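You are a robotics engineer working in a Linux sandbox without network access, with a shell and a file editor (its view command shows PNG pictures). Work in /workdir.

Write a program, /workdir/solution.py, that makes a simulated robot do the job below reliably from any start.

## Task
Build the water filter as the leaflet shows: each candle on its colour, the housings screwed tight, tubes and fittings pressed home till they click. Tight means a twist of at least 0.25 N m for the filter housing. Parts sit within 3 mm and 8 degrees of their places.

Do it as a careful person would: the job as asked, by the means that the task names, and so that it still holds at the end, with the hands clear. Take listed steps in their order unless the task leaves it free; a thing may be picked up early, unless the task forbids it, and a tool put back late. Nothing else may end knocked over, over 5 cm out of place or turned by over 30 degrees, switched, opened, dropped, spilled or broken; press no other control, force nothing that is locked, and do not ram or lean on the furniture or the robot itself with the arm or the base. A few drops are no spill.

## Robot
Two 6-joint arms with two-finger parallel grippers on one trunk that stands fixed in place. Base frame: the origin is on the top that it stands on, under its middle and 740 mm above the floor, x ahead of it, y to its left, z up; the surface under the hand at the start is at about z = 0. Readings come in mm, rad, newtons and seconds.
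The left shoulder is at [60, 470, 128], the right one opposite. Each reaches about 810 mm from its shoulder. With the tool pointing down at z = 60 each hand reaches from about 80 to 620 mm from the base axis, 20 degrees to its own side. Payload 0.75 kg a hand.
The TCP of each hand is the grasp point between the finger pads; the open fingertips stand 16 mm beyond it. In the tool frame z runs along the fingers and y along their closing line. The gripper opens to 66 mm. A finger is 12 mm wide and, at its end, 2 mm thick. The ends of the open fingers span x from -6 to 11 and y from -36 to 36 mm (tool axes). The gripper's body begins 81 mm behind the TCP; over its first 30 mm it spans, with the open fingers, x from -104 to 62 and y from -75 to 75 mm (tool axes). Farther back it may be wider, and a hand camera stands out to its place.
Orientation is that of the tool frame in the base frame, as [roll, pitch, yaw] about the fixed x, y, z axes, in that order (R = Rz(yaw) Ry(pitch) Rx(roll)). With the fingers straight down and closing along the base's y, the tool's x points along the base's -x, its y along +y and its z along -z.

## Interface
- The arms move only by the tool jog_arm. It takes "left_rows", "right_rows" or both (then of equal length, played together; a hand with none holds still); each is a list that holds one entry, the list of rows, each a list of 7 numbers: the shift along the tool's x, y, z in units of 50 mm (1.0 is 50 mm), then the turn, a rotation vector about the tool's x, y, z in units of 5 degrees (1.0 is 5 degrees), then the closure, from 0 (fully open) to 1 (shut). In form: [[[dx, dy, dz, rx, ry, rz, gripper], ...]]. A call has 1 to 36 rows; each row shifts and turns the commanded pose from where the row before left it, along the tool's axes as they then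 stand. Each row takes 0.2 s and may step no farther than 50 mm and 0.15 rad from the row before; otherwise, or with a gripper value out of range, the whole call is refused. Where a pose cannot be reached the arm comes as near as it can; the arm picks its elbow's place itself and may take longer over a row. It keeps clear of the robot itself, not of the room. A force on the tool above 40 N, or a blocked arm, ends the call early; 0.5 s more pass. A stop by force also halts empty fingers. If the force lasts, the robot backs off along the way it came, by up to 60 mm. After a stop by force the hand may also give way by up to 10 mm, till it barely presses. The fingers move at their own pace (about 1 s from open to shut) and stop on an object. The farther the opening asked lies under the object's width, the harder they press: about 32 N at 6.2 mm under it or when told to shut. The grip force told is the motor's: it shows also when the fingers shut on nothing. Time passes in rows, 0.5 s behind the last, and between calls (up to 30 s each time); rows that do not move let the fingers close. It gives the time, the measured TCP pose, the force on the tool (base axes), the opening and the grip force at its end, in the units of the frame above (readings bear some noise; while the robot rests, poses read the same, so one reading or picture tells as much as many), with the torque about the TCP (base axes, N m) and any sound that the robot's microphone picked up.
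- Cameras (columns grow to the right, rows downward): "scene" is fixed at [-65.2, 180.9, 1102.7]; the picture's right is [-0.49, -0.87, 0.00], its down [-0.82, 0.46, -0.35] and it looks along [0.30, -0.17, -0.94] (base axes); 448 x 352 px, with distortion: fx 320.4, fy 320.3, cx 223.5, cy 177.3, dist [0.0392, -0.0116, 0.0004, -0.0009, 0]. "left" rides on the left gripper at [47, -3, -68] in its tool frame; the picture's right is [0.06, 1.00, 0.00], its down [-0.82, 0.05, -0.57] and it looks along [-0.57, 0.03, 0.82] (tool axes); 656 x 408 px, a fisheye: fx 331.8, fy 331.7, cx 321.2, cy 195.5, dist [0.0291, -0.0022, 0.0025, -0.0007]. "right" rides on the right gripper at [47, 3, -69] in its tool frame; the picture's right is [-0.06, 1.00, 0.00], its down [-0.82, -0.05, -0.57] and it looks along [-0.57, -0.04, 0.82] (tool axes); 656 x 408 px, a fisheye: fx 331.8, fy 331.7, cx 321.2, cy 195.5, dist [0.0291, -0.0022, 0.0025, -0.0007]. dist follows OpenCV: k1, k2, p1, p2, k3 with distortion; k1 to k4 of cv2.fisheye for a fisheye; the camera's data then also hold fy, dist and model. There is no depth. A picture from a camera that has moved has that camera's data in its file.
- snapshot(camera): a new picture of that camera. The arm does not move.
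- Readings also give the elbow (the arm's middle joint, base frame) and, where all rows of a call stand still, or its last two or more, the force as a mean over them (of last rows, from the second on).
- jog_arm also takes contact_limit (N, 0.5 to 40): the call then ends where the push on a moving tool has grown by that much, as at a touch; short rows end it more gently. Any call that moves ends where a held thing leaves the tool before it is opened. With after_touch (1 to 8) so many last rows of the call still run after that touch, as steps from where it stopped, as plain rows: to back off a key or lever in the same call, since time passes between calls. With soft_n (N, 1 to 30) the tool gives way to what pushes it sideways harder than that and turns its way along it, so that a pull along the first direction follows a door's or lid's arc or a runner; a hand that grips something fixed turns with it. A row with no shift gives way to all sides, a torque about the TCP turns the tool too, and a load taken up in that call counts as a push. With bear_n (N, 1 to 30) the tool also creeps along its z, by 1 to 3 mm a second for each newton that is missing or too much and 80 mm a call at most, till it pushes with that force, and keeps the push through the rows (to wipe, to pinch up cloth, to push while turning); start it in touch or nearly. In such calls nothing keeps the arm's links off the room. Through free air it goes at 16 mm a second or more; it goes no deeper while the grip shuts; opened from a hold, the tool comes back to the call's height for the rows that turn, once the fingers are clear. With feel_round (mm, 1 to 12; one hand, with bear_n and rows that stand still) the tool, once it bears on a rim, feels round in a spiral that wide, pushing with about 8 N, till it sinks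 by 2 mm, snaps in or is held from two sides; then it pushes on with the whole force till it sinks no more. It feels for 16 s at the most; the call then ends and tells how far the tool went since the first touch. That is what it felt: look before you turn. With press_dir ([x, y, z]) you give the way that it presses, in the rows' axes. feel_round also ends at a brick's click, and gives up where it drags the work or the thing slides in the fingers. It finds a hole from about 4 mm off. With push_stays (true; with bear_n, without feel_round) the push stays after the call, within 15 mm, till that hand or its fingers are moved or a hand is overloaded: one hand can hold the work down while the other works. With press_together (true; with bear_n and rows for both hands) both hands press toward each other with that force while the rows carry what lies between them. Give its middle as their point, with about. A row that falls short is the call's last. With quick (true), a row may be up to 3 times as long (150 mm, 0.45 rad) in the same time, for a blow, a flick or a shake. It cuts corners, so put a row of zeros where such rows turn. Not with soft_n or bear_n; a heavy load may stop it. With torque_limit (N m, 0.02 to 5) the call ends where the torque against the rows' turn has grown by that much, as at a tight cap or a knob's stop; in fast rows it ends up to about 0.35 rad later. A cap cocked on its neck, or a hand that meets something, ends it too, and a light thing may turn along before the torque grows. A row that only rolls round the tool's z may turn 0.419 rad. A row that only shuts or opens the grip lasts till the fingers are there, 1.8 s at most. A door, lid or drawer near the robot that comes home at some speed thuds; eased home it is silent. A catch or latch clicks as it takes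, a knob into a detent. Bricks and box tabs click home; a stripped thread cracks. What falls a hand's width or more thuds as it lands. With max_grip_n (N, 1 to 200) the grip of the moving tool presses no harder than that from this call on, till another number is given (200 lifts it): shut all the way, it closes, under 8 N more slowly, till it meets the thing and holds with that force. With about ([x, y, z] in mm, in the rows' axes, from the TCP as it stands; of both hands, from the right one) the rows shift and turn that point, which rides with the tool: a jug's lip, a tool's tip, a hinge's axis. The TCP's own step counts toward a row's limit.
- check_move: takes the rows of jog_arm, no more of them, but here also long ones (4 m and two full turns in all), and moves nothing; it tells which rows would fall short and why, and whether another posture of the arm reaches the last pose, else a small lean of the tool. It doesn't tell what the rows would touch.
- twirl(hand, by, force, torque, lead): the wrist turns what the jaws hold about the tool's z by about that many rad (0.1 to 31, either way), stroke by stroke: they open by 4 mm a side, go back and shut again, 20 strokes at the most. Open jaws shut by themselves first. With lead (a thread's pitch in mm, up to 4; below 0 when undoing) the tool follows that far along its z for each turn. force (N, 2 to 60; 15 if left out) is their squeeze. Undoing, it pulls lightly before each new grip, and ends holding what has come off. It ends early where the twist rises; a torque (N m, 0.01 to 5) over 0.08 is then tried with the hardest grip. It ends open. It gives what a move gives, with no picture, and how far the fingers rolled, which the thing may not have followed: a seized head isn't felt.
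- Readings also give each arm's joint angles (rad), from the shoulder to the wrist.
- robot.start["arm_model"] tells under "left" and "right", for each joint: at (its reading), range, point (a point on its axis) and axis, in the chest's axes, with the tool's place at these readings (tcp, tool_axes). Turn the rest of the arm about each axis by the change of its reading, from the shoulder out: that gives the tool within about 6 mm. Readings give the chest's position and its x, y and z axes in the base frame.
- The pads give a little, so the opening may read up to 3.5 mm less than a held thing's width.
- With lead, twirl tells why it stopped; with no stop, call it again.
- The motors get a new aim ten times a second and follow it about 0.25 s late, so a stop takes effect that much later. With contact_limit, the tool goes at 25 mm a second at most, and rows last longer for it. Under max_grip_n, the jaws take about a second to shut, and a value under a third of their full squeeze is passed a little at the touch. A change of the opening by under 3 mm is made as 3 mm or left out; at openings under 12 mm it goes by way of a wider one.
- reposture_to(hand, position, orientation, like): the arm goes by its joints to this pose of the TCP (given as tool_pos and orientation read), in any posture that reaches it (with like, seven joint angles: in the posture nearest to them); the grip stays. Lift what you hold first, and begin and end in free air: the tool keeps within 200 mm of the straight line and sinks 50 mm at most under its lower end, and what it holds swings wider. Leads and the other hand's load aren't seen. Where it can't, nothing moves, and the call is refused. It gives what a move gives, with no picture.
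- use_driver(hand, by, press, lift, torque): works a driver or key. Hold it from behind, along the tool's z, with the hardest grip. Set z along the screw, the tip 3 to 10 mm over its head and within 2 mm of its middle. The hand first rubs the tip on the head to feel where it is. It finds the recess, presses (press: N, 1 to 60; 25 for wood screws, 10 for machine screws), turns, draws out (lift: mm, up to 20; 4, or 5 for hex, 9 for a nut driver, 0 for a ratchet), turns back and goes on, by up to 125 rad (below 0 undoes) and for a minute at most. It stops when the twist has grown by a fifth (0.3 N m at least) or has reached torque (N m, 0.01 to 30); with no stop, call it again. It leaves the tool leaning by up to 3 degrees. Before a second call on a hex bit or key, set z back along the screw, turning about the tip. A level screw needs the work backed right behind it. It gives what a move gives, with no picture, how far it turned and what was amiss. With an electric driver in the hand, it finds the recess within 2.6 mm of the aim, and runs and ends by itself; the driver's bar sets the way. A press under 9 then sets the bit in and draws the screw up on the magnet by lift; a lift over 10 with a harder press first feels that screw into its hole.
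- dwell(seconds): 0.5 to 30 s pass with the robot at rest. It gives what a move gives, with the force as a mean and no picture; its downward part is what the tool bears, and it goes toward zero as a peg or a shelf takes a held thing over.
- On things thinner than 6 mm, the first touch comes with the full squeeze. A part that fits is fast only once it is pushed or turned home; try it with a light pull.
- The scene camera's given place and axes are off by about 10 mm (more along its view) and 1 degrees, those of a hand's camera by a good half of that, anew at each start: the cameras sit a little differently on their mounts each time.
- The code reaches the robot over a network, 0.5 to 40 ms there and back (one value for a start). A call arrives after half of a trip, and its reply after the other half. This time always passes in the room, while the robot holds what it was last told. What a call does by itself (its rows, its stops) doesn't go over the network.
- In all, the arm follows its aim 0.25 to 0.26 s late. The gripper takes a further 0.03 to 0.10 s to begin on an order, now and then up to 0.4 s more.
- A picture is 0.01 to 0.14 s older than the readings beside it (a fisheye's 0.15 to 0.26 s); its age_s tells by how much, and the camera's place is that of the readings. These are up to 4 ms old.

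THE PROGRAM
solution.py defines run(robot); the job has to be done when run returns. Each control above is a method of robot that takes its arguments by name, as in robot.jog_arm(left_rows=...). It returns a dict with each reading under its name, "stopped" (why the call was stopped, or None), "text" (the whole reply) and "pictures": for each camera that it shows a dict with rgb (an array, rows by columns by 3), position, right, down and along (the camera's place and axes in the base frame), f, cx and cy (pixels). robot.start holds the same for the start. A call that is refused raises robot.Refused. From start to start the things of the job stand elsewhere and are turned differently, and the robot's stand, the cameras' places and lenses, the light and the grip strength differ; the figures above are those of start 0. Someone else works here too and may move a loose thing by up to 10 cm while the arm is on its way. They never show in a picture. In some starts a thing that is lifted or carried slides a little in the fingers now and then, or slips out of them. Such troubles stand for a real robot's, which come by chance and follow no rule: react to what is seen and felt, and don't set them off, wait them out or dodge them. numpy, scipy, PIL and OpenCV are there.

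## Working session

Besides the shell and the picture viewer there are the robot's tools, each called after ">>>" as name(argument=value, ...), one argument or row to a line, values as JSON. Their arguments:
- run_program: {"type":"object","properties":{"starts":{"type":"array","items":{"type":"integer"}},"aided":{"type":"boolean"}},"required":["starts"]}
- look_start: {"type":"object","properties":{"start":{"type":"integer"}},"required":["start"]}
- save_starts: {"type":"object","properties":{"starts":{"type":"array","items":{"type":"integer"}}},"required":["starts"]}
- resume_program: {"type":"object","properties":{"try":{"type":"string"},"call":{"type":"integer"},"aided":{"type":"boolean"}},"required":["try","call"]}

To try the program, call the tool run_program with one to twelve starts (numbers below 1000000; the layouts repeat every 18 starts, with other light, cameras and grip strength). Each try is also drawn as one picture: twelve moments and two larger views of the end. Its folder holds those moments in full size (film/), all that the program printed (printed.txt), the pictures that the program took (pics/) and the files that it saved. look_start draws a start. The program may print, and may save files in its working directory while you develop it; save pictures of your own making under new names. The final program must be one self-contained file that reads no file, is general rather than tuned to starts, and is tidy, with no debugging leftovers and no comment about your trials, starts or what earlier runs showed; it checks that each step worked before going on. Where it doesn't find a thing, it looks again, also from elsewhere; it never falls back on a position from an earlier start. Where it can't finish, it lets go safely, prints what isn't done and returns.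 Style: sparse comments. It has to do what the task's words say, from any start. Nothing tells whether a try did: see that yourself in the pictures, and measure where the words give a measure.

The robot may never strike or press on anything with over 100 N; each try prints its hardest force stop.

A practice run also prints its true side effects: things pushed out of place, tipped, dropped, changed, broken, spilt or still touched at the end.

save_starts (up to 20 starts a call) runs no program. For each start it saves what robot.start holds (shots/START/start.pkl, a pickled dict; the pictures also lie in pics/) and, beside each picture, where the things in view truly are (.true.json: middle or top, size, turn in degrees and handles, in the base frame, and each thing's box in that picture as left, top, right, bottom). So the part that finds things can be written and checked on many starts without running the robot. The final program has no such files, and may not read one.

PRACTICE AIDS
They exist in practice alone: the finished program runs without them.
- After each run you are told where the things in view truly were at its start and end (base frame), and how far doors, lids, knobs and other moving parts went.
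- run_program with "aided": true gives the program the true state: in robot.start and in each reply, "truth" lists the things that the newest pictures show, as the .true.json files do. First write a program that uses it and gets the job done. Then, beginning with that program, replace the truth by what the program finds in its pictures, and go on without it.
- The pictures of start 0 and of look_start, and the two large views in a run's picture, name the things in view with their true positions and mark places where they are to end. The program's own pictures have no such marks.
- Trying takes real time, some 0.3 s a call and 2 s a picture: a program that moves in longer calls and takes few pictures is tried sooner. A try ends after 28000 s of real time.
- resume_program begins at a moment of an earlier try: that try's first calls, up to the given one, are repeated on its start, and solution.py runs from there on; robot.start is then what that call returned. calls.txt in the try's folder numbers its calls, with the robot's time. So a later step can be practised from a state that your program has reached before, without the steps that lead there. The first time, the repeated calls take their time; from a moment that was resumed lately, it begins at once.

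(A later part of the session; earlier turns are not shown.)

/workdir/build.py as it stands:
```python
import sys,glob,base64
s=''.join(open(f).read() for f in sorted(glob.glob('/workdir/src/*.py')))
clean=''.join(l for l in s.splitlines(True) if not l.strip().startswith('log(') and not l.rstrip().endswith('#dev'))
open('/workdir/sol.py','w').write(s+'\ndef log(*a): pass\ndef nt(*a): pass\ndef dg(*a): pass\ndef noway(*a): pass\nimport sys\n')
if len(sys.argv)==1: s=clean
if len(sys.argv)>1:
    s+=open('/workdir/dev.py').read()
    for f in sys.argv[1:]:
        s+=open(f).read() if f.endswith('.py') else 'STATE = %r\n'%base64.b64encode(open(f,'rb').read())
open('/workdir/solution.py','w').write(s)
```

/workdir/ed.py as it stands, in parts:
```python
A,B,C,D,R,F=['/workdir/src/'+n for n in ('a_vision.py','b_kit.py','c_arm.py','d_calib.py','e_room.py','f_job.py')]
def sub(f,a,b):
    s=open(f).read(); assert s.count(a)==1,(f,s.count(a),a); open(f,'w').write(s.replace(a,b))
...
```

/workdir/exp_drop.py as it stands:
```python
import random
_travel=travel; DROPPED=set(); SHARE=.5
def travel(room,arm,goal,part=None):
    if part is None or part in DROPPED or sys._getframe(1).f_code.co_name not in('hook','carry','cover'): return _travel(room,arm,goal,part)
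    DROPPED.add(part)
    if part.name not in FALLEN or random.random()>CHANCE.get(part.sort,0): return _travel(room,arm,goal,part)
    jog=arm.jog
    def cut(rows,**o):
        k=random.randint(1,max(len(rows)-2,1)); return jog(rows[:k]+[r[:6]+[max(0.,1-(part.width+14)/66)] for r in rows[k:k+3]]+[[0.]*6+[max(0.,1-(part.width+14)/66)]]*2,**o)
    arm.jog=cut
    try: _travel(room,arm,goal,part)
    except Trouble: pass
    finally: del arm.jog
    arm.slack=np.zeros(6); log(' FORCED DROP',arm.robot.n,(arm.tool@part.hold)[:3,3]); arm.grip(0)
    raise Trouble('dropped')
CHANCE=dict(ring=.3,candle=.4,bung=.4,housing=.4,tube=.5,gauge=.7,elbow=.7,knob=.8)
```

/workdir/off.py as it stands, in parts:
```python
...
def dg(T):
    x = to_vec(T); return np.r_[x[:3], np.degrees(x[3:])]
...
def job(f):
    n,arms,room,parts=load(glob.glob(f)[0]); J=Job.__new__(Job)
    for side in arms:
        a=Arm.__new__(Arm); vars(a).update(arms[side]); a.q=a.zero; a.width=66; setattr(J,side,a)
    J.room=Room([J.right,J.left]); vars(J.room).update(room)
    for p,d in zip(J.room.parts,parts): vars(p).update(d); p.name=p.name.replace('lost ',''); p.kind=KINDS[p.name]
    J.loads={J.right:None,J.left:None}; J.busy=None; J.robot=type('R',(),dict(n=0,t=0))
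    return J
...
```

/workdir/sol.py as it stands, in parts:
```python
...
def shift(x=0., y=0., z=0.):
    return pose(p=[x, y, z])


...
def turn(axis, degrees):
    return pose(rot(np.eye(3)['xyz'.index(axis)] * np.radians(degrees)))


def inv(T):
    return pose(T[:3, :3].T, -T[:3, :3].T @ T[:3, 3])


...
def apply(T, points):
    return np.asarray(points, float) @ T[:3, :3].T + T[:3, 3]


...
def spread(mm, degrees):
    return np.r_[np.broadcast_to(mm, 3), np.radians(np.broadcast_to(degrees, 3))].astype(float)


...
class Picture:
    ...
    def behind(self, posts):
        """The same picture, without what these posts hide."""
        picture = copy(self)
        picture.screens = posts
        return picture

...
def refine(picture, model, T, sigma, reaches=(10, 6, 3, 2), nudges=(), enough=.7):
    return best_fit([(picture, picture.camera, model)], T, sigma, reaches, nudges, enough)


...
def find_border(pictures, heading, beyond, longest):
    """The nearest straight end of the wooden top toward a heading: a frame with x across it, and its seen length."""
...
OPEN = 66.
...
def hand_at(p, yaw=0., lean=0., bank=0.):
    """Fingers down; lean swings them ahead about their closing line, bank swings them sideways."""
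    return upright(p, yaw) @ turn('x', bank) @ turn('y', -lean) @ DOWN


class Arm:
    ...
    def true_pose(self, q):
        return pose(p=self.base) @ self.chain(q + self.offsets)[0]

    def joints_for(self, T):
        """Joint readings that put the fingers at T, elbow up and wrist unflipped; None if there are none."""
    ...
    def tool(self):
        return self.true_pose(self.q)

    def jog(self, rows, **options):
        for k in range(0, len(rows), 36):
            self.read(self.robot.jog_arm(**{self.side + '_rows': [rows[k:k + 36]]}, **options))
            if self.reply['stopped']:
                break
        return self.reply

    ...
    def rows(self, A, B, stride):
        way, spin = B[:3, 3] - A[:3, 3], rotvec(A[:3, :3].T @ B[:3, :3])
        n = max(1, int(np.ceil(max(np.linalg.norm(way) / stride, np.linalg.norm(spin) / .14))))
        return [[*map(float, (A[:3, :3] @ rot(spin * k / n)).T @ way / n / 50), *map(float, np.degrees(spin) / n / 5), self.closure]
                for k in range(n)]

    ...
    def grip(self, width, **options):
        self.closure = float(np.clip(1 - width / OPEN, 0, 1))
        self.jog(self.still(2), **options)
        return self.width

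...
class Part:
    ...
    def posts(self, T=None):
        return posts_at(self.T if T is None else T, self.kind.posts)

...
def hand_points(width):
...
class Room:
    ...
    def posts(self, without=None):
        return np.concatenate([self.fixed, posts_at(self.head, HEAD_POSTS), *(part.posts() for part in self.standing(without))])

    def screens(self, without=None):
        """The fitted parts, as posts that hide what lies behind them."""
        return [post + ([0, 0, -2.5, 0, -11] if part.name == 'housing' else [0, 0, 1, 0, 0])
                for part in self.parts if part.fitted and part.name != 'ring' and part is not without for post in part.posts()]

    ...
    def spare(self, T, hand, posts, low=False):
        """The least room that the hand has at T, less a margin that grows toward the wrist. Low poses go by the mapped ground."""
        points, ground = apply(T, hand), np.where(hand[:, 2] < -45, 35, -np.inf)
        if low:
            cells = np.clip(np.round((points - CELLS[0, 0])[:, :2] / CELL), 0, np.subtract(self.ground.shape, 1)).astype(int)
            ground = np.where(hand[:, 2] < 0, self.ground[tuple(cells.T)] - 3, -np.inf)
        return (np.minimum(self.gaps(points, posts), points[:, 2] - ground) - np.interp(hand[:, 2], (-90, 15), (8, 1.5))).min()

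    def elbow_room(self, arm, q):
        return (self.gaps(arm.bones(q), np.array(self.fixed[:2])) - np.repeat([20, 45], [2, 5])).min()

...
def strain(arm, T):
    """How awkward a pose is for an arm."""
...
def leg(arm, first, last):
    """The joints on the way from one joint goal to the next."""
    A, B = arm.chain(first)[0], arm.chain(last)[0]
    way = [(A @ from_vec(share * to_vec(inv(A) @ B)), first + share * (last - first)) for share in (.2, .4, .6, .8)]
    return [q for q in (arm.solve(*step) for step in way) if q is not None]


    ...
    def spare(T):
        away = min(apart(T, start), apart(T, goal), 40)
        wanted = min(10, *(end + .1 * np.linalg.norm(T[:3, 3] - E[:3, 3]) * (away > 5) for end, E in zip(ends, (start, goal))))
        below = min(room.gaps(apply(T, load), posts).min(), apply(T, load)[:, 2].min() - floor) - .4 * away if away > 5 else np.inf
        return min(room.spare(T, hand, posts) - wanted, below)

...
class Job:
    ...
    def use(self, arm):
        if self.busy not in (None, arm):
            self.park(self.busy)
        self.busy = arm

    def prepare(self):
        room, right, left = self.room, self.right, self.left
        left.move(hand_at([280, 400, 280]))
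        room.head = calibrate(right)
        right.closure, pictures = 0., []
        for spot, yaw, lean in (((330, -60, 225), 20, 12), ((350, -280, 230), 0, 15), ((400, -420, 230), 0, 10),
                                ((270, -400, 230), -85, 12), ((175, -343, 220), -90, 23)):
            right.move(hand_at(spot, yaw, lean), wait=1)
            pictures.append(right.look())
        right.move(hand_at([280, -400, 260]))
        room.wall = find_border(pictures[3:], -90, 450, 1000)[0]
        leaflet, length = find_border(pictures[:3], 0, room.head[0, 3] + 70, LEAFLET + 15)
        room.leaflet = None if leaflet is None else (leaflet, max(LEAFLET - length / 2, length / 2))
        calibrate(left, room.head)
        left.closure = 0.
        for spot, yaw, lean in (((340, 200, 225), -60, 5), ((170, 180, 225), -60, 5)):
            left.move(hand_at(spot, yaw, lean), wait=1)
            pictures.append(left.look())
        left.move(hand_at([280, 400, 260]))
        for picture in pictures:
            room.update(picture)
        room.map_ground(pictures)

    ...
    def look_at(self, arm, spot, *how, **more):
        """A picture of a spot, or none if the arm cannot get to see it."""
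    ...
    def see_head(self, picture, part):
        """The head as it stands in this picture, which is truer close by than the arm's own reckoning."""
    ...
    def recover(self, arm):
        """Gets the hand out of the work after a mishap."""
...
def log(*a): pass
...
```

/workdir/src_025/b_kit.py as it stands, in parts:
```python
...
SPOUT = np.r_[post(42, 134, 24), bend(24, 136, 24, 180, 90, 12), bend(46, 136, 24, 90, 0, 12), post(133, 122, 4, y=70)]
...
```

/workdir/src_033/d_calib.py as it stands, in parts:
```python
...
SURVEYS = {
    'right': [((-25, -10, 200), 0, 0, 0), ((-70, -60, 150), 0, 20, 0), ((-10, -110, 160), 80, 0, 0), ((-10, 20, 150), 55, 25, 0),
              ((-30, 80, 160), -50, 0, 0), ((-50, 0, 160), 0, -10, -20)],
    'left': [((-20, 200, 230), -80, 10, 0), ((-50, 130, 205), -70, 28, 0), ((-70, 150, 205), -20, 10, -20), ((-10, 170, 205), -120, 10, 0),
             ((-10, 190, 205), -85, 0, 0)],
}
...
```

```bash
cd /workdir && python3 - <<'E'
from ed import *
sub(F,'''        for spot, yaw, lean in (((330, -60, 225), 20, 12), ((350, -280, 230), 0, 15), ((400, -420, 230), 0, 10),
                                ((270, -400, 230), -85, 12), ((175, -343, 220), -90, 23)):''','''        for spot, yaw, lean in (((170, -270, 225), 85, 0), ((330, -60, 225), 20, 12), ((350, -280, 230), 0, 15),
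                                ((400, -420, 230), 0, 10), ((270, -400, 230), -85, 12), ((175, -343, 220), -90, 23)):''')
sub(F,'find_border(pictures[3:],','find_border(pictures[4:],')
sub(F,'find_border(pictures[:3],','find_border(pictures[1:4],')
E
sed -n 40,52p src/d_calib.py
cat > exp_spout.py <<'E'
CHANCE=dict(candle=.3,gauge=1,elbow=1,bung=.15,tube=.15)
_install=Job.install
def install(J,name,place):
    part=J.room.parts[-1]; arm=J.right
    if name=='spout' and part.hold is not None and random.random()<.5:
        log('===== spout',J.robot.n); J.use(arm); jog=arm.jog
        def cut(rows,**o):
            k=random.randint(1,max(len(rows)-2,1)); return jog(rows[:k]+[r[:6]+[.6] for r in rows[k:k+3]]+[[0.]*6+[.6]]*2,**o)
        arm.jog=cut
        try: _travel(J.room,arm,shift(z=41)@part.source@inv(part.hold),part)
        except Trouble: pass
        finally: del arm.jog
        arm.slack=np.zeros(6); log(' SPOUT DROP',arm.robot.n,(arm.tool@part.hold)[:3,3]); arm.grip(OPEN); arm.grip(0); J.recover(arm); part.lost=True
        for spot in ((300,60),(200,-60),(400,-100),(300,-180),(190,-240),(400,-280),(300,-400)): J.look_at(arm,np.array(spot,float),300)
        return
    _install(J,name,place)
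    if name=='spout':
        for k in range(2):
            for p in J.look_at(arm,apply(part.T,[0,20,0]),330+40*k,-15+30*k):
                head=J.see_head(p,part)
                f=refine(p.behind(J.room.screens(part)),spout_model,head@place,spread((3,3,2),(3,3,10)),(8,5,3,2),[turn('z',y) for y in (8,-8,16,-16)],.6)
                log(' SPOUT AT',p.n,dg(inv(head@place)@f.T),f.hits,f.tried)
Job.install=install
E
python3 build.py exp.py exp_drop.py exp_spout.py && python3 - <<'E'
from off import *
for run in sorted(glob.glob('runs/032*'))[:12]:
    J=job(sorted(glob.glob(run+'/s[0-9]*.pkl'))[0]); a=J.right; R=J.room
    Ts=[R.head@hand_at(*SURVEYS['right'][-1]),hand_at((170,-270,225),85,0),hand_at((330,-60,225),20,12)]
    qs=[a.joints_for(T) for T in Ts]
    way=[q for x,y in zip(qs,qs[1:]) for q in leg(a,x,y)]+qs
    print(run,qs[1],round(strain(a,Ts[1]),1),len(way),round(min(R.spare(a.true_pose(q),hand_points(66),R.posts()) for q in way)),round(min(R.elbow_room(a,q) for q in way)))
E
```

```text
    x = least_squares(misses, np.r_[arm.offsets, arm.base, head[:2, 3], yaw_of(head)], loss='soft_l1', x_scale=[.01] * 6 + [1] * 6).x
    arm.offsets, arm.base = x[:6], x[6:9]
    return head if head_known else upright([*x[9:11], 0], x[11])


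SURVEYS = {
    'right': [((-25, -10, 200), 0, 0, 0), ((-70, -60, 150), 0, 20, 0), ((-10, -110, 160), 80, 0, 0), ((-10, 20, 150), 55, 25, 0),
              ((-30, 80, 160), -50, 0, 0), ((-50, 0, 160), 0, -10, -20)],
    'left': [((-20, 200, 230), -80, 10, 0), ((-50, 130, 205), -70, 28, 0), ((-70, 150, 205), -20, 10, -20), ((-10, 170, 205), -120, 10, 0),
             ((-10, 190, 205), -85, 0, 0)],
}

runs/032_start85 [ 1.07 -0.44  2.01  0.1   1.55 -0.48] 0.2 11 85 13
runs/032_start86 [ 1.07 -0.43  2.01 -0.08  1.59 -0.4 ] 0.1 11 85 3
runs/032_start87 [ 1.07 -0.44  2.    0.02  1.55 -0.47] 0.2 11 85 31
runs/032_start88 [ 1.07 -0.43  2.01 -0.    1.57 -0.39] 0.1 11 85 8
runs/032_start89 [ 1.07 -0.43  2.   -0.05  1.57 -0.39] 0.1 11 85 25
runs/032_start90 [ 1.07 -0.43  2.01 -0.01  1.58 -0.36] 0.1 11 85 7
runs/032_start91 [ 1.07 -0.43  2.    0.01  1.52 -0.45] 0.1 11 85 9
runs/032_start92 [ 1.07 -0.43  2.01  0.    1.62 -0.43] inf 11 85 -1
runs/032_start93 [ 1.07 -0.44  2.01  0.04  1.58 -0.38] 0.1 11 85 21
runs/032_start94 [ 1.07 -0.43  2.   -0.03  1.58 -0.48] inf 11 85 -3
runs/032_start95 [ 1.07 -0.44  2.01  0.01  1.58 -0.43] 0.1 11 85 7
runs/032_start96 [ 1.07 -0.43  2.    0.01  1.57 -0.41] 0.1 11 85 20
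```

```bash
cd /workdir && sed -i 's/((170, -270, 225), 85, 0)/((160, -200, 235), 85, -12)/' src/f_job.py && python3 build.py exp.py exp_drop.py exp_spout.py && python3 - <<'E'
from off import *
for run in sorted(glob.glob('runs/03[02]*')):
    J=job(sorted(glob.glob(run+'/s[0-9]*.pkl'))[0]); a=J.right; R=J.room
    Ts=[R.head@hand_at(*SURVEYS['right'][-1]),hand_at((160,-200,235),85,-12),hand_at((330,-60,225),20,12)]
    qs=[a.joints_for(T) for T in Ts]
    way=[q for x,y in zip(qs,qs[1:]) for q in leg(a,x,y)]+qs
    print(run[-2:],round(strain(a,Ts[1]),1),round(min(R.spare(a.true_pose(q),hand_points(66),R.posts()) for q in way)),round(min(R.elbow_room(a,q) for q in way)),end=' | ')
E
cp -r src src_034
```

```text
61 0.0 85 92 | 62 0.1 85 96 | 63 0.0 85 90 | 64 0.1 85 97 | 65 0.0 85 116 | 66 0.0 85 88 | 67 0.1 85 99 | 68 0.1 85 87 | 69 0.1 85 108 | 70 0.0 85 91 | 71 0.0 85 108 | 72 0.0 85 91 | 85 0.1 85 98 | 86 0.1 85 87 | 87 0.1 85 112 | 88 0.0 85 91 | 89 0.0 85 108 | 90 0.0 85 91 | 91 0.1 85 93 | 92 0.0 85 84 | 93 0.0 85 110 | 94 0.1 85 84 | 95 0.0 85 88 | 96 0.0 85 102 | 
```

>>> run_program(
  starts=[109,110,111,112,113,114,115,116,117,118,119,120],
  aided=true,
)

```text
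start 109: the program ran to its end; ended at 2520 s after 1631 calls; force stops 2, the hardest at 48 N; side effects: none; picture: runs/034_start109/film.png
truly, at the start (base frame, mm): sealing ring middle [227.0, -451.0, 18.0], turned -86.0 degrees; sediment candle middle [394.0, -105.0, 38.0], turned -78.0 degrees; candle bung middle [177.0, -569.0, 14.0], turned -71.0 degrees; sealing ring middle [315.0, -445.0, 18.0], turned -86.0 degrees; carbon candle middle [457.0, -18.0, 38.0], turned -93.0 degrees; candle bung middle [232.0, -551.0, 14.0], turned -71.0 degrees; sealing ring middle [403.0, -438.0, 18.0], turned -86.0 degrees; mineral candle middle [373.0, -31.0, 38.0], turned -73.0 degrees; candle bung middle [287.0, -532.0, 14.0], turned -71.0 degrees; filter housing middle [425.0, -173.0, 50.0], turned -96.0 degrees; filter housing middle [394.0, -261.0, 50.0], turned -88.0 degrees; filter housing middle [442.0, -354.0, 50.0], turned -91.0 degrees; link tube middle [124.0, 121.0, 32.0], turned -92.0 degrees; link tube middle [174.0, 120.0, 32.0], turned -92.0 degrees; inlet elbow middle [266.0, 100.0, 25.0], turned -92.0 degrees; pressure gauge middle [231.0, 144.0, 26.0], turned -92.0 degrees
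truly, at the end (base frame, mm): sealing ring middle [281.0, -82.0, 32.0], turned -19.0 degrees; sediment candle middle [281.0, -82.0, 82.0], turned -107.0 degrees; candle bung middle [281.0, -82.0, 120.0], turned 20.0 degrees; sealing ring middle [286.0, -172.0, 32.0], turned -42.0 degrees; carbon candle middle [286.0, -172.0, 82.0], turned -115.0 degrees; candle bung middle [286.0, -171.0, 120.0], turned -82.0 degrees; sealing ring middle [291.0, -261.0, 32.0], turned -73.0 degrees; mineral candle middle [291.0, -261.0, 82.0], turned -87.0 degrees; candle bung middle [290.0, -262.0, 120.0], turned -87.0 degrees; filter housing middle [286.0, -172.0, 84.0], turned -98.0 degrees; filter housing middle [291.0, -262.0, 84.0], turned 179.0 degrees; filter housing middle [281.0, -82.0, 84.0], turned -52.0 degrees; link tube middle [222.0, -221.0, 57.0], turned -87.0 degrees; link tube middle [217.0, -131.0, 57.0], turned -87.0 degrees; inlet elbow middle [277.0, -17.0, 51.0], turned -87.0 degrees; pressure gauge middle [238.0, 23.0, 21.0], turned 99.0 degrees

start 110: the program ran to its end; ended at 2973 s after 1772 calls; force stops 2, the hardest at 45 N; side effects: none; picture: runs/034_start110/film.png
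truly, at the start (base frame, mm): sealing ring middle [286.0, -446.0, 18.0], turned -87.0 degrees; sediment candle middle [396.0, -102.0, 38.0], turned -88.0 degrees; candle bung middle [189.0, -528.0, 14.0], turned -90.0 degrees; sealing ring middle [374.0, -441.0, 18.0], turned -87.0 degrees; carbon candle middle [379.0, 38.0, 38.0], turned -84.0 degrees; candle bung middle [247.0, -528.0, 14.0], turned -90.0 degrees; sealing ring middle [462.0, -437.0, 18.0], turned -87.0 degrees; mineral candle middle [372.0, -43.0, 38.0], turned -68.0 degrees; candle bung middle [305.0, -528.0, 14.0], turned -90.0 degrees; filter housing middle [396.0, -170.0, 50.0], turned -101.0 degrees; filter housing middle [400.0, -270.0, 50.0], turned -81.0 degrees; filter housing middle [397.0, -358.0, 50.0], turned -88.0 degrees; link tube middle [117.0, 96.0, 32.0], turned -97.0 degrees; link tube middle [166.0, 90.0, 32.0], turned -97.0 degrees; inlet elbow middle [257.0, 63.0, 25.0], turned -97.0 degrees; pressure gauge middle [226.0, 109.0, 26.0], turned -97.0 degrees
truly, at the end (base frame, mm): sealing ring middle [279.0, -79.0, 32.0], turned -45.0 degrees; sediment candle middle [279.0, -79.0, 82.0], turned -105.0 degrees; candle bung middle [279.0, -80.0, 120.0], turned -130.0 degrees; sealing ring middle [280.0, -170.0, 32.0], turned -72.0 degrees; carbon candle middle [280.0, -169.0, 82.0], turned 10.0 degrees; candle bung middle [280.0, -168.0, 120.0], turned -101.0 degrees; sealing ring middle [282.0, -259.0, 32.0], turned -59.0 degrees; mineral candle middle [365.0, -207.0, 19.0], turned -143.0 degrees; candle bung middle [306.0, -296.0, 39.0], turned -100.0 degrees; filter housing middle [281.0, -259.0, 84.0], turned -98.0 degrees; filter housing middle [280.0, -169.0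, 84.0], turned -52.0 degrees; filter housing middle [279.0, -79.0, 84.0], turned -60.0 degrees; link tube middle [213.0, -215.0, 57.0], turned 90.0 degrees; link tube middle [212.0, -126.0, 57.0], turned -89.0 degrees; inlet elbow middle [217.0, 18.0, 14.0], turned 56.0 degrees; pressure gauge middle [211.0, -50.0, 51.0], turned -87.0 degrees

start 111: the program ran to its end; ended at 1641 s after 1131 calls; force stops 0; side effects: none; picture: runs/034_start111/film.png
truly, at the start (base frame, mm): sealing ring middle [233.0, -511.0, 18.0], turned -89.0 degrees; sediment candle middle [367.0, -129.0, 38.0], turned -78.0 degrees; candle bung middle [110.0, -595.0, 14.0], turned -88.0 degrees; sealing ring middle [321.0, -510.0, 18.0], turned -89.0 degrees; carbon candle middle [378.0, 0.0, 38.0], turned -85.0 degrees; candle bung middle [168.0, -592.0, 14.0], turned -88.0 degrees; sealing ring middle [409.0, -509.0, 18.0], turned -89.0 degrees; mineral candle middle [440.0, -130.0, 38.0], turned -69.0 degrees; candle bung middle [226.0, -590.0, 14.0], turned -88.0 degrees; filter housing middle [419.0, -222.0, 50.0], turned -108.0 degrees; filter housing middle [411.0, -320.0, 50.0], turned -66.0 degrees; filter housing middle [406.0, -429.0, 50.0], turned -89.0 degrees; link tube middle [161.0, 108.0, 32.0], turned -88.0 degrees; link tube middle [211.0, 110.0, 32.0], turned -88.0 degrees; inlet elbow middle [304.0, 97.0, 25.0], turned -88.0 degrees; pressure gauge middle [267.0, 137.0, 26.0], turned -88.0 degrees
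truly, at the end (base frame, mm): sealing ring middle [278.0, -116.0, 32.0], turned -20.0 degrees; sediment candle middle [277.0, -115.0, 82.0], turned -64.0 degrees; candle bung middle [278.0, -114.0, 120.0], turned -50.0 degrees; sealing ring middle [275.0, -206.0, 32.0], turned -30.0 degrees; carbon candle middle [276.0, -205.0, 82.0], turned -102.0 degrees; candle bung middle [276.0, -204.0, 120.0], turned -90.0 degrees; sealing ring middle [274.0, -296.0, 32.0], turned -32.0 degrees; mineral candle middle [273.0, -295.0, 82.0], turned -72.0 degrees; candle bung middle [273.0, -296.0, 120.0], turned -148.0 degrees; filter housing middle [273.0, -295.0, 84.0], turned -105.0 degrees; filter housing middle [276.0, -205.0, 84.0], turned -40.0 degrees; filter housing middle [278.0, -115.0, 84.0], turned -45.0 degrees; link tube middle [207.0, -249.0, 57.0], turned -92.0 degrees; link tube middle [210.0, -159.0, 57.0], turned -92.0 degrees; inlet elbow middle [299.0, 73.0, 36.0], turned -65.0 degrees; pressure gauge middle [211.0, -84.0, 51.0], turned -90.0 degrees

start 112: the program ran to its end; ended at 1935 s after 1285 calls; force stops 2, the hardest at 46 N; side effects: none; picture: runs/034_start112/film.png
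truly, at the start (base frame, mm): sealing ring middle [240.0, -451.0, 18.0], turned -97.0 degrees; sediment candle middle [389.0, -117.0, 38.0], turned -97.0 degrees; candle bung middle [164.0, -557.0, 14.0], turned -94.0 degrees; sealing ring middle [328.0, -461.0, 18.0], turned -97.0 degrees; carbon candle middle [378.0, 23.0, 38.0], turned -95.0 degrees; candle bung middle [222.0, -562.0, 14.0], turned -94.0 degrees; sealing ring middle [415.0, -472.0, 18.0], turned -97.0 degrees; mineral candle middle [423.0, -37.0, 38.0], turned -102.0 degrees; candle bung middle [280.0, -566.0, 14.0], turned -94.0 degrees; filter housing middle [408.0, -197.0, 50.0], turned -85.0 degrees; filter housing middle [405.0, -275.0, 50.0], turned -98.0 degrees; filter housing middle [451.0, -357.0, 50.0], turned -88.0 degrees; link tube middle [231.0, 116.0, 32.0], turned -87.0 degrees; link tube middle [281.0, 119.0, 32.0], turned -87.0 degrees; inlet elbow middle [374.0, 107.0, 25.0], turned -87.0 degrees; pressure gauge middle [336.0, 148.0, 26.0], turned -87.0 degrees
truly, at the end (base frame, mm):

start 113: the program crashed; ended at 57 s after 56 calls; force stops 0; side effects: none; picture: runs/034_start113/film.png
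truly, at the start (base frame, mm): sealing ring middle [293.0, -440.0, 18.0], turned -84.0 degrees; sediment candle middle [453.0, -64.0, 38.0], turned -83.0 degrees; candle bung middle [252.0, -543.0, 14.0], turned -72.0 degrees; sealing ring middle [381.0, -430.0, 18.0], turned -84.0 degrees; carbon candle middle [429.0, 81.0, 38.0], turned -58.0 degrees; candle bung middle [307.0, -525.0, 14.0], turned -72.0 degrees; sealing ring middle [468.0, -421.0, 18.0], turned -84.0 degrees; mineral candle middle [437.0, -1.0, 38.0], turned -68.0 degrees; candle bung middle [362.0, -508.0, 14.0], turned -72.0 degrees; filter housing middle [423.0, -158.0, 50.0], turned -69.0 degrees; filter housing middle [467.0, -249.0, 50.0], turned -95.0 degrees; filter housing middle [458.0, -341.0, 50.0], turned -94.0 degrees; link tube middle [285.0, 169.0, 32.0], turned -87.0 degrees; link tube middle [335.0, 171.0, 32.0], turned -87.0 degrees; inlet elbow middle [429.0, 159.0, 25.0], turned -87.0 degrees; pressure gauge middle [391.0, 199.0, 26.0], turned -87.0 degrees
truly, at the end (base frame, mm): sealing ring middle [293.0, -440.0, 18.0], turned -84.0 degrees; sediment candle middle [453.0, -64.0, 38.0], turned -83.0 degrees; candle bung middle [252.0, -543.0, 14.0], turned -72.0 degrees; sealing ring middle [381.0, -430.0, 18.0], turned -84.0 degrees; carbon candle middle [429.0, 81.0, 38.0], turned -58.0 degrees; candle bung middle [307.0, -525.0, 14.0], turned -72.0 degrees; sealing ring middle [468.0, -421.0, 18.0], turned -84.0 degrees; mineral candle middle [437.0, -1.0, 38.0], turned -68.0 degrees; candle bung middle [362.0, -508.0, 14.0], turned -72.0 degrees; filter housing middle [423.0, -158.0, 50.0], turned -69.0 degrees; filter housing middle [467.0, -249.0, 50.0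], turned -95.0 degrees; filter housing middle [458.0, -341.0, 50.0], turned -94.0 degrees; link tube middle [285.0, 169.0, 32.0], turned -87.0 degrees; link tube middle [335.0, 171.0, 32.0], turned -87.0 degrees; inlet elbow middle [429.0, 159.0, 25.0], turned -87.0 degrees; pressure gauge middle [391.0, 199.0, 26.0], turned -87.0 degrees
Traceback (most recent call last):
  File "solution.py", line 2239, in run
    J=begin(robot); t0=time.time()
  File "solution.py", line 2218, in begin
    J = Job(Spy(robot)); J.prepare(); checkpoint(J); return J
                         ~~~~~~~~~^^
  File "solution.py", line 1481, in prepare
    calibrate(left, room.head)
    ~~~~~~~~~^^^^^^^^^^^^^^^^^
  File "solution.py", line 946, in calibrate
    raise Trouble('the %s arm could not be calibrated' % arm.side)
<run_path>.Trouble: the left arm could not be calibrated

start 114: the program ran to its end; ended at 1676 s after 1090 calls; force stops 0; side effects: none; picture: runs/034_start114/film.png
truly, at the start (base frame, mm): sealing ring middle [277.0, -460.0, 18.0], turned -84.0 degrees; sediment candle middle [381.0, -113.0, 38.0], turned -82.0 degrees; candle bung middle [191.0, -537.0, 14.0], turned -84.0 degrees; sealing ring middle [365.0, -451.0, 18.0], turned -84.0 degrees; carbon candle middle [374.0, 44.0, 38.0], turned -123.0 degrees; candle bung middle [248.0, -531.0, 14.0], turned -84.0 degrees; sealing ring middle [452.0, -443.0, 18.0], turned -84.0 degrees; mineral candle middle [390.0, -42.0, 38.0], turned -73.0 degrees; candle bung middle [306.0, -525.0, 14.0], turned -84.0 degrees; filter housing middle [410.0, -183.0, 50.0], turned -83.0 degrees; filter housing middle [412.0, -263.0, 50.0], turned -90.0 degrees; filter housing middle [417.0,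 -367.0, 50.0], turned -79.0 degrees; link tube middle [84.0, 80.0, 32.0], turned -91.0 degrees; link tube middle [134.0, 79.0, 32.0], turned -91.0 degrees; inlet elbow middle [227.0, 62.0, 25.0], turned -91.0 degrees; pressure gauge middle [191.0, 104.0, 26.0], turned -91.0 degrees
truly, at the end (base frame, mm): sealing ring middle [284.0, -77.0, 32.0], turned -24.0 degrees; sediment candle middle [284.0, -77.0, 82.0], turned -81.0 degrees; candle bung middle [284.0, -77.0, 120.0], turned -110.0 degrees; sealing ring middle [295.0, -166.0, 32.0], turned -52.0 degrees; carbon candle middle [295.0, -167.0, 82.0], turned -157.0 degrees; candle bung middle [296.0, -166.0, 120.0], turned -26.0 degrees; sealing ring middle [305.0, -256.0, 32.0], turned -21.0 degrees; mineral candle middle [306.0, -256.0, 82.0], turned -97.0 degrees; candle bung middle [306.0, -256.0, 120.0], turned -97.0 degrees; filter housing middle [306.0, -256.0, 84.0], turned -69.0 degrees; filter housing middle [295.0, -166.0, 84.0], turned -105.0 degrees; filter housing middle [284.0, -77.0, 84.0], turned -42.0 degrees; link tube middle [234.0, -220.0, 57.0], turned -83.0 degrees; link tube middle [223.0, -130.0, 57.0], turned -84.0 degrees; inlet elbow middle [277.0, -12.0, 51.0], turned -83.0 degrees; pressure gauge middle [214.0, -55.0, 51.0], turned -87.0 degrees

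start 115: the program ran to its end; ended at 2964 s after 1783 calls; force stops 0; side effects: none; picture: runs/034_start115/film.png
truly, at the start (base frame, mm): sealing ring middle [255.0, -472.0, 18.0], turned -94.0 degrees; sediment candle middle [434.0, -120.0, 38.0], turned -97.0 degrees; candle bung middle [235.0, -553.0, 14.0], turned -91.0 degrees; sealing ring middle [343.0, -479.0, 18.0], turned -94.0 degrees; carbon candle middle [416.0, 15.0, 38.0], turned -101.0 degrees; candle bung middle [293.0, -554.0, 14.0], turned -91.0 degrees; sealing ring middle [430.0, -485.0, 18.0], turned -94.0 degrees; mineral candle middle [420.0, -56.0, 38.0], turned -114.0 degrees; candle bung middle [351.0, -555.0, 14.0], turned -91.0 degrees; filter housing middle [431.0, -192.0, 50.0], turned -86.0 degrees; filter housing middle [428.0, -268.0, 50.0], turned -92.0 degrees; filter housing middle [404.0, -389.0, 50.0], turned -119.0 degrees; link tube middle [272.0, 102.0, 32.0], turned -88.0 degrees; link tube middle [322.0, 104.0, 32.0], turned -88.0 degrees; inlet elbow middle [416.0, 91.0, 25.0], turned -88.0 degrees; pressure gauge middle [378.0, 132.0, 26.0], turned -88.0 degrees
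truly, at the end (base frame, mm):

start 116: the program ran to its end; ended at 1930 s after 1258 calls; force stops 0; side effects: none; picture: runs/034_start116/film.png
truly, at the start (base frame, mm): sealing ring middle [220.0, -461.0, 18.0], turned -91.0 degrees; sediment candle middle [408.0, -128.0, 38.0], turned -97.0 degrees; candle bung middle [168.0, -583.0, 14.0], turned -73.0 degrees; sealing ring middle [308.0, -462.0, 18.0], turned -91.0 degrees; carbon candle middle [391.0, 46.0, 38.0], turned -103.0 degrees; candle bung middle [224.0, -566.0, 14.0], turned -73.0 degrees; sealing ring middle [396.0, -464.0, 18.0], turned -91.0 degrees; mineral candle middle [415.0, -71.0, 38.0], turned -92.0 degrees; candle bung middle [279.0, -549.0, 14.0], turned -73.0 degrees; filter housing middle [401.0, -204.0, 50.0], turned -98.0 degrees; filter housing middle [404.0, -311.0, 50.0], turned -83.0 degrees; filter housing middle [404.0, -392.0, 50.0], turned -91.0 degrees; link tube middle [121.0, 56.0, 32.0], turned -71.0 degrees; link tube middle [168.0, 72.0, 32.0], turned -71.0 degrees; inlet elbow middle [261.0, 87.0, 25.0], turned -71.0 degrees; pressure gauge middle [214.0, 115.0, 26.0], turned -71.0 degrees
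truly, at the end (base frame, mm): sealing ring middle [308.0, -100.0, 32.0], turned -41.0 degrees; sediment candle middle [308.0, -101.0, 82.0], turned -112.0 degrees; candle bung middle [308.0, -101.0, 120.0], turned -134.0 degrees; sealing ring middle [306.0, -190.0, 32.0], turned -48.0 degrees; carbon candle middle [306.0, -190.0, 82.0], turned -130.0 degrees; candle bung middle [306.0, -190.0, 120.0], turned -64.0 degrees; sealing ring middle [305.0, -280.0, 32.0], turned -91.0 degrees; mineral candle middle [305.0, -280.0, 82.0], turned -144.0 degrees; candle bung middle [306.0, -280.0, 120.0], turned -107.0 degrees; filter housing middle [305.0, -280.0, 84.0], turned -88.0 degrees; filter housing middle [306.0, -190.0, 84.0], turned -55.0 degrees; filter housing middle [308.0, -100.0, 84.0], turned -80.0 degrees; link tube middle [239.0, -235.0, 57.0], turned -91.0 degrees; link tube middle [240.0, -145.0, 57.0], turned -91.0 degrees; inlet elbow middle [309.0, -35.0, 51.0], turned -91.0 degrees; pressure gauge middle [242.0, 11.0, 21.0], turned 94.0 degrees

start 117: the program ran to its end; ended at 2480 s after 1582 calls; force stops 2, the hardest at 41 N; side effects: none; picture: runs/034_start117/film.png
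truly, at the start (base frame, mm): sealing ring middle [198.0, -441.0, 18.0], turned -88.0 degrees; sediment candle middle [456.0, -116.0, 38.0], turned -92.0 degrees; candle bung middle [269.0, -547.0, 14.0], turned -81.0 degrees; sealing ring middle [286.0, -439.0, 18.0], turned -88.0 degrees; carbon candle middle [423.0, 31.0, 38.0], turned -100.0 degrees; candle bung middle [326.0, -538.0, 14.0], turned -81.0 degrees; sealing ring middle [374.0, -436.0, 18.0], turned -88.0 degrees; mineral candle middle [391.0, -33.0, 38.0], turned -78.0 degrees; candle bung middle [384.0, -529.0, 14.0], turned -81.0 degrees; filter housing middle [470.0, -181.0, 50.0], turned -85.0 degrees; filter housing middle [423.0, -264.0, 50.0], turned -84.0 degrees; filter housing middle [454.0, -375.0, 50.0], turned -86.0 degrees; link tube middle [214.0, 156.0, 32.0], turned -97.0 degrees; link tube middle [263.0, 149.0, 32.0], turned -97.0 degrees; inlet elbow middle [353.0, 121.0, 25.0], turned -97.0 degrees; pressure gauge middle [323.0, 167.0, 26.0], turned -97.0 degrees
truly, at the end (base frame, mm): sealing ring middle [311.0, -71.0, 32.0], turned -57.0 degrees; sediment candle middle [311.0, -70.0, 82.0], turned -117.0 degrees; candle bung middle [312.0, -70.0, 120.0], turned 12.0 degrees; sealing ring middle [317.0, -160.0, 32.0], turned -55.0 degrees; carbon candle middle [316.0, -160.0, 82.0], turned 144.0 degrees; candle bung middle [316.0, -160.0, 121.0], turned 39.0 degrees; sealing ring middle [323.0, -250.0, 32.0], turned -56.0 degrees; mineral candle middle [322.0, -250.0, 82.0], turned -32.0 degrees; candle bung middle [323.0, -250.0, 120.0], turned -114.0 degrees; filter housing middle [322.0, -250.0, 84.0], turned -66.0 degrees; filter housing middle [317.0, -160.0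, 84.0], turned -63.0 degrees; filter housing middle [311.0, -70.0, 84.0], turned -51.0 degrees; link tube middle [253.0, -209.0, 57.0], turned 94.0 degrees; link tube middle [247.0, -120.0, 57.0], turned -86.0 degrees; inlet elbow middle [306.0, -6.0, 51.0], turned -82.0 degrees; pressure gauge middle [242.0, -45.0, 51.0], turned -86.0 degrees

start 118: the program ran to its end; ended at 2246 s after 1492 calls; force stops 0; side effects: wf plug2 on the floor; picture: runs/034_start118/film.png
truly, at the start (base frame, mm): sealing ring middle [273.0, -441.0, 18.0], turned -93.0 degrees; sediment candle middle [376.0, -103.0, 38.0], turned -91.0 degrees; candle bung middle [176.0, -562.0, 14.0], turned -88.0 degrees; sealing ring middle [361.0, -446.0, 18.0], turned -93.0 degrees; carbon candle middle [384.0, -26.0, 38.0], turned -68.0 degrees; candle bung middle [234.0, -560.0, 14.0], turned -88.0 degrees; sealing ring middle [449.0, -451.0, 18.0], turned -93.0 degrees; mineral candle middle [449.0, -76.0, 38.0], turned -82.0 degrees; candle bung middle [292.0, -558.0, 14.0], turned -88.0 degrees; filter housing middle [403.0, -174.0, 50.0], turned -74.0 degrees; filter housing middle [415.0, -267.0, 50.0], turned -91.0 degrees; filter housing middle [424.0, -349.0, 50.0], turned -82.0 degrees; link tube middle [294.0, 125.0, 32.0], turned -75.0 degrees; link tube middle [342.0, 138.0, 32.0], turned -75.0 degrees; inlet elbow middle [437.0, 146.0, 25.0], turned -75.0 degrees; pressure gauge middle [391.0, 177.0, 26.0], turned -75.0 degrees
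truly, at the end (base frame, mm): sealing ring middle [295.0, -76.0, 32.0], turned -37.0 degrees; sediment candle middle [295.0, -76.0, 82.0], turned -118.0 degrees; candle bung middle [294.0, -77.0, 120.0], turned 178.0 degrees; sealing ring middle [302.0, -166.0, 32.0], turned -60.0 degrees; carbon candle middle [302.0, -166.0, 82.0], turned 108.0 degrees; candle bung middle [302.0, -166.0, 120.0], turned 79.0 degrees; sealing ring middle [310.0, -256.0, 32.0], turned -60.0 degrees; mineral candle middle [310.0, -255.0, 82.0], turned -78.0 degrees; filter housing middle [310.0, -255.0, 84.0], turned -53.0 degrees; filter housing middle [302.0, -166.0, 84.0], turned -93.0 degrees; filter housing middle [295.0, -76.0, 84.0], turned -81.0 degrees; link tube middle [239.0, -217.0, 57.0], turned -85.0 degrees; link tube middle [232.0, -127.0, 57.0], turned -85.0 degrees; inlet elbow middle [289.0, -11.0, 51.0], turned -85.0 degrees; pressure gauge middle [226.0, -52.0, 51.0], turned -81.0 degrees; filter spout middle [476.0, 154.0, 17.0], turned -161.0 degrees

start 119: the program ran to its end; ended at 1630 s after 1161 calls; force stops 0; side effects: none; picture: runs/034_start119/film.png
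truly, at the start (base frame, mm): sealing ring middle [240.0, -486.0, 18.0], turned -89.0 degrees; sediment candle middle [408.0, -134.0, 38.0], turned -90.0 degrees; candle bung middle [245.0, -592.0, 14.0], turned -73.0 degrees; sealing ring middle [328.0, -484.0, 18.0], turned -89.0 degrees; carbon candle middle [451.0, 17.0, 38.0], turned -80.0 degrees; candle bung middle [301.0, -575.0, 14.0], turned -73.0 degrees; sealing ring middle [416.0, -482.0, 18.0], turned -89.0 degrees; mineral candle middle [418.0, -57.0, 38.0], turned -98.0 degrees; candle bung middle [356.0, -559.0, 14.0], turned -73.0 degrees; filter housing middle [418.0, -217.0, 50.0], turned -81.0 degrees; filter housing middle [419.0, -302.0, 50.0], turned -75.0 degrees; filter housing middle [395.0, -400.0, 50.0], turned -87.0 degrees; link tube middle [230.0, 117.0, 32.0], turned -87.0 degrees; link tube middle [280.0, 120.0, 32.0], turned -87.0 degrees; inlet elbow middle [373.0, 109.0, 25.0], turned -87.0 degrees; pressure gauge middle [335.0, 149.0, 26.0], turned -87.0 degrees
truly, at the end (base frame, mm): sealing ring middle [294.0, -108.0, 32.0], turned -16.0 degrees; sediment candle middle [294.0, -108.0, 82.0], turned -88.0 degrees; candle bung middle [294.0, -108.0, 120.0], turned -149.0 degrees; sealing ring middle [296.0, -198.0, 32.0], turned -28.0 degrees; carbon candle middle [296.0, -198.0, 82.0], turned -106.0 degrees; candle bung middle [295.0, -198.0, 120.0], turned -87.0 degrees; sealing ring middle [299.0, -288.0, 32.0], turned -28.0 degrees; mineral candle middle [298.0, -288.0, 82.0], turned -111.0 degrees; candle bung middle [298.0, -288.0, 121.0], turned -97.0 degrees; filter housing middle [298.0, -288.0, 84.0], turned -75.0 degrees; filter housing middle [296.0,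 -198.0, 84.0], turned -79.0 degrees; filter housing middle [294.0, -108.0, 84.0], turned -105.0 degrees; link tube middle [230.0, -245.0, 57.0], turned -88.0 degrees; link tube middle [228.0, -155.0, 57.0], turned -89.0 degrees; inlet elbow middle [292.0, -43.0, 51.0], turned -87.0 degrees; pressure gauge middle [226.0, -80.0, 51.0], turned -86.0 degrees

start 120: the program ran to its end; ended at 2906 s after 1695 calls; force stops 10, the hardest at 52 N; side effects: none; picture: runs/034_start120/film.png
truly, at the start (base frame, mm): sealing ring middle [236.0, -454.0, 18.0], turned -87.0 degrees; sediment candle middle [405.0, -103.0, 38.0], turned -87.0 degrees; candle bung middle [260.0, -570.0, 14.0], turned -89.0 degrees; sealing ring middle [324.0, -450.0, 18.0], turned -87.0 degrees; carbon candle middle [404.0, 56.0, 38.0], turned -97.0 degrees; candle bung middle [318.0, -569.0, 14.0], turned -89.0 degrees; sealing ring middle [412.0, -446.0, 18.0], turned -87.0 degrees; mineral candle middle [408.0, -22.0, 38.0], turned -83.0 degrees; candle bung middle [376.0, -568.0, 14.0], turned -89.0 degrees; filter housing middle [413.0, -180.0, 50.0], turned -92.0 degrees; filter housing middle [398.0, -275.0, 50.0], turned -87.0 degrees; filter housing middle [407.0, -361.0, 50.0], turned -87.0 degrees; link tube middle [124.0, 68.0, 32.0], turned -80.0 degrees; link tube middle [173.0, 77.0, 32.0], turned -80.0 degrees; inlet elbow middle [268.0, 77.0, 25.0], turned -80.0 degrees; pressure gauge middle [225.0, 112.0, 26.0], turned -80.0 degrees
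truly, at the end (base frame, mm): sealing ring middle [292.0, -75.0, 32.0], turned -40.0 degrees; sediment candle middle [293.0, -76.0, 82.0], turned -71.0 degrees; candle bung middle [293.0, -76.0, 120.0], turned 21.0 degrees; sealing ring middle [301.0, -166.0, 32.0], turned -39.0 degrees; carbon candle middle [107.0, -196.0, 18.0], turned 91.0 degrees; candle bung middle [360.0, -204.0, 9.0], turned -142.0 degrees; sealing ring middle [310.0, -255.0, 32.0], turned -54.0 degrees; mineral candle middle [310.0, -255.0, 82.0], turned -79.0 degrees; candle bung middle [310.0, -255.0, 120.0], turned -131.0 degrees; filter housing middle [310.0, -255.0, 84.0], turned -82.0 degrees; filter housing middle [293.0, -76.0, 84.0], turned -123.0 degrees; filter housing middle [302.0, -165.0, 84.0], turned -52.0 degrees; link tube middle [239.0, -217.0, 57.0], turned -84.0 degrees; link tube middle [231.0, -128.0, 57.0], turned -84.0 degrees; inlet elbow middle [286.0, -11.0, 51.0], turned -82.0 degrees; pressure gauge middle [223.0, -52.0, 51.0], turned -91.0 degrees
```

```bash
cd /workdir; cat runs/034_start113/log.txt | cut -c1-200; ls runs/034_start113 | tr '\n' ' '; python3 off.py 034_start113 4 $(ls runs/034_start113/p0*.pkl | sed 's/.*p0*\([0-9]*\).pkl/\1/' | tail -12); sed -n 1,44p src/d_calib.py
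```

```text
   #1 t=3 jog_arm stopped in row 10 (left hand): the arm was blocked []
calls.txt film film.png log.txt p0004.pkl p0007.pkl p0010.pkl p0013.pkl p0016.pkl p0019.pkl p0022.pkl p0025.pkl p0028.pkl p0031.pkl p0034.pkl p0037.pkl p0040.pkl p0044.pkl p0047.pkl p0050.pkl p0053.pkl p0056.pkl pics printed.txt solution.py 

# ---------------------------------------------------------------- calibration

def find_head(picture):
    """The filter head, from its green and its cream seat."""
    spots = {colour: [picture.on_level(b.mean(0), DISC) for b in picture.blobs(colour, 120)] for colour in ('green', 'cream')}
    best = Fit(None, 0, 0)
    for green in spots['green']:
        for cream in spots['cream']:
            way = cream - green
            if abs(np.linalg.norm(way) - 180) < 25:
                guess = upright((green + cream) / 2 * [1, 1, 0], np.degrees(np.arctan2(-way[0], way[1])))
                found = fit([(picture, picture.camera, head_model)], guess, spread(20, 6), (20, 12, 6, 3, 2))
                if found.hits > best.hits:
                    best = found
    return best


def fit_mount(arm, pictures):
    """Where the camera really sits, from the outlines of the fingers."""
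    views = [(p, np.eye(4), finger_model(p.width)) for p in pictures]
    given = inv(arm.mount)
    best = max((fit(views, given, spread(8, .5), (24, 12, 6, 3, 2), start=nudge @ given) for nudge in [np.eye(4), *around(6, 4)]),
               key=lambda found: found.hits)
    if best.hits < .45 * best.tried:
        raise Trouble('the fingers are not seen clearly')
    arm.mount = inv(best.T)


def fit_joints(arm, sightings, head, head_known):
    """Joint offsets that make all sightings of the head agree; returns the head's pose."""
    sure = np.r_[np.radians([1 if head_known else .01, .6, .6, 2, 2, 3]), (2, 2, 3) if head_known else (.01, .01, 3)]

    def misses(x):
        arm.offsets, arm.base = x[:6], x[6:9]
        T = upright([*x[9:11], 0], x[11]) if not head_known else head
        out = [to_vec(inv(arm.true_pose(q) @ arm.mount) @ T @ inv(seen)) / spread(.5, .15) for q, seen in sightings]
        return np.r_[np.ravel(out), x[:9] / sure]

    x = least_squares(misses, np.r_[arm.offsets, arm.base, head[:2, 3], yaw_of(head)], loss='soft_l1', x_scale=[.01] * 6 + [1] * 6).x
    arm.offsets, arm.base = x[:6], x[6:9]
    return head if head_known else upright([*x[9:11], 0], x[11])
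```

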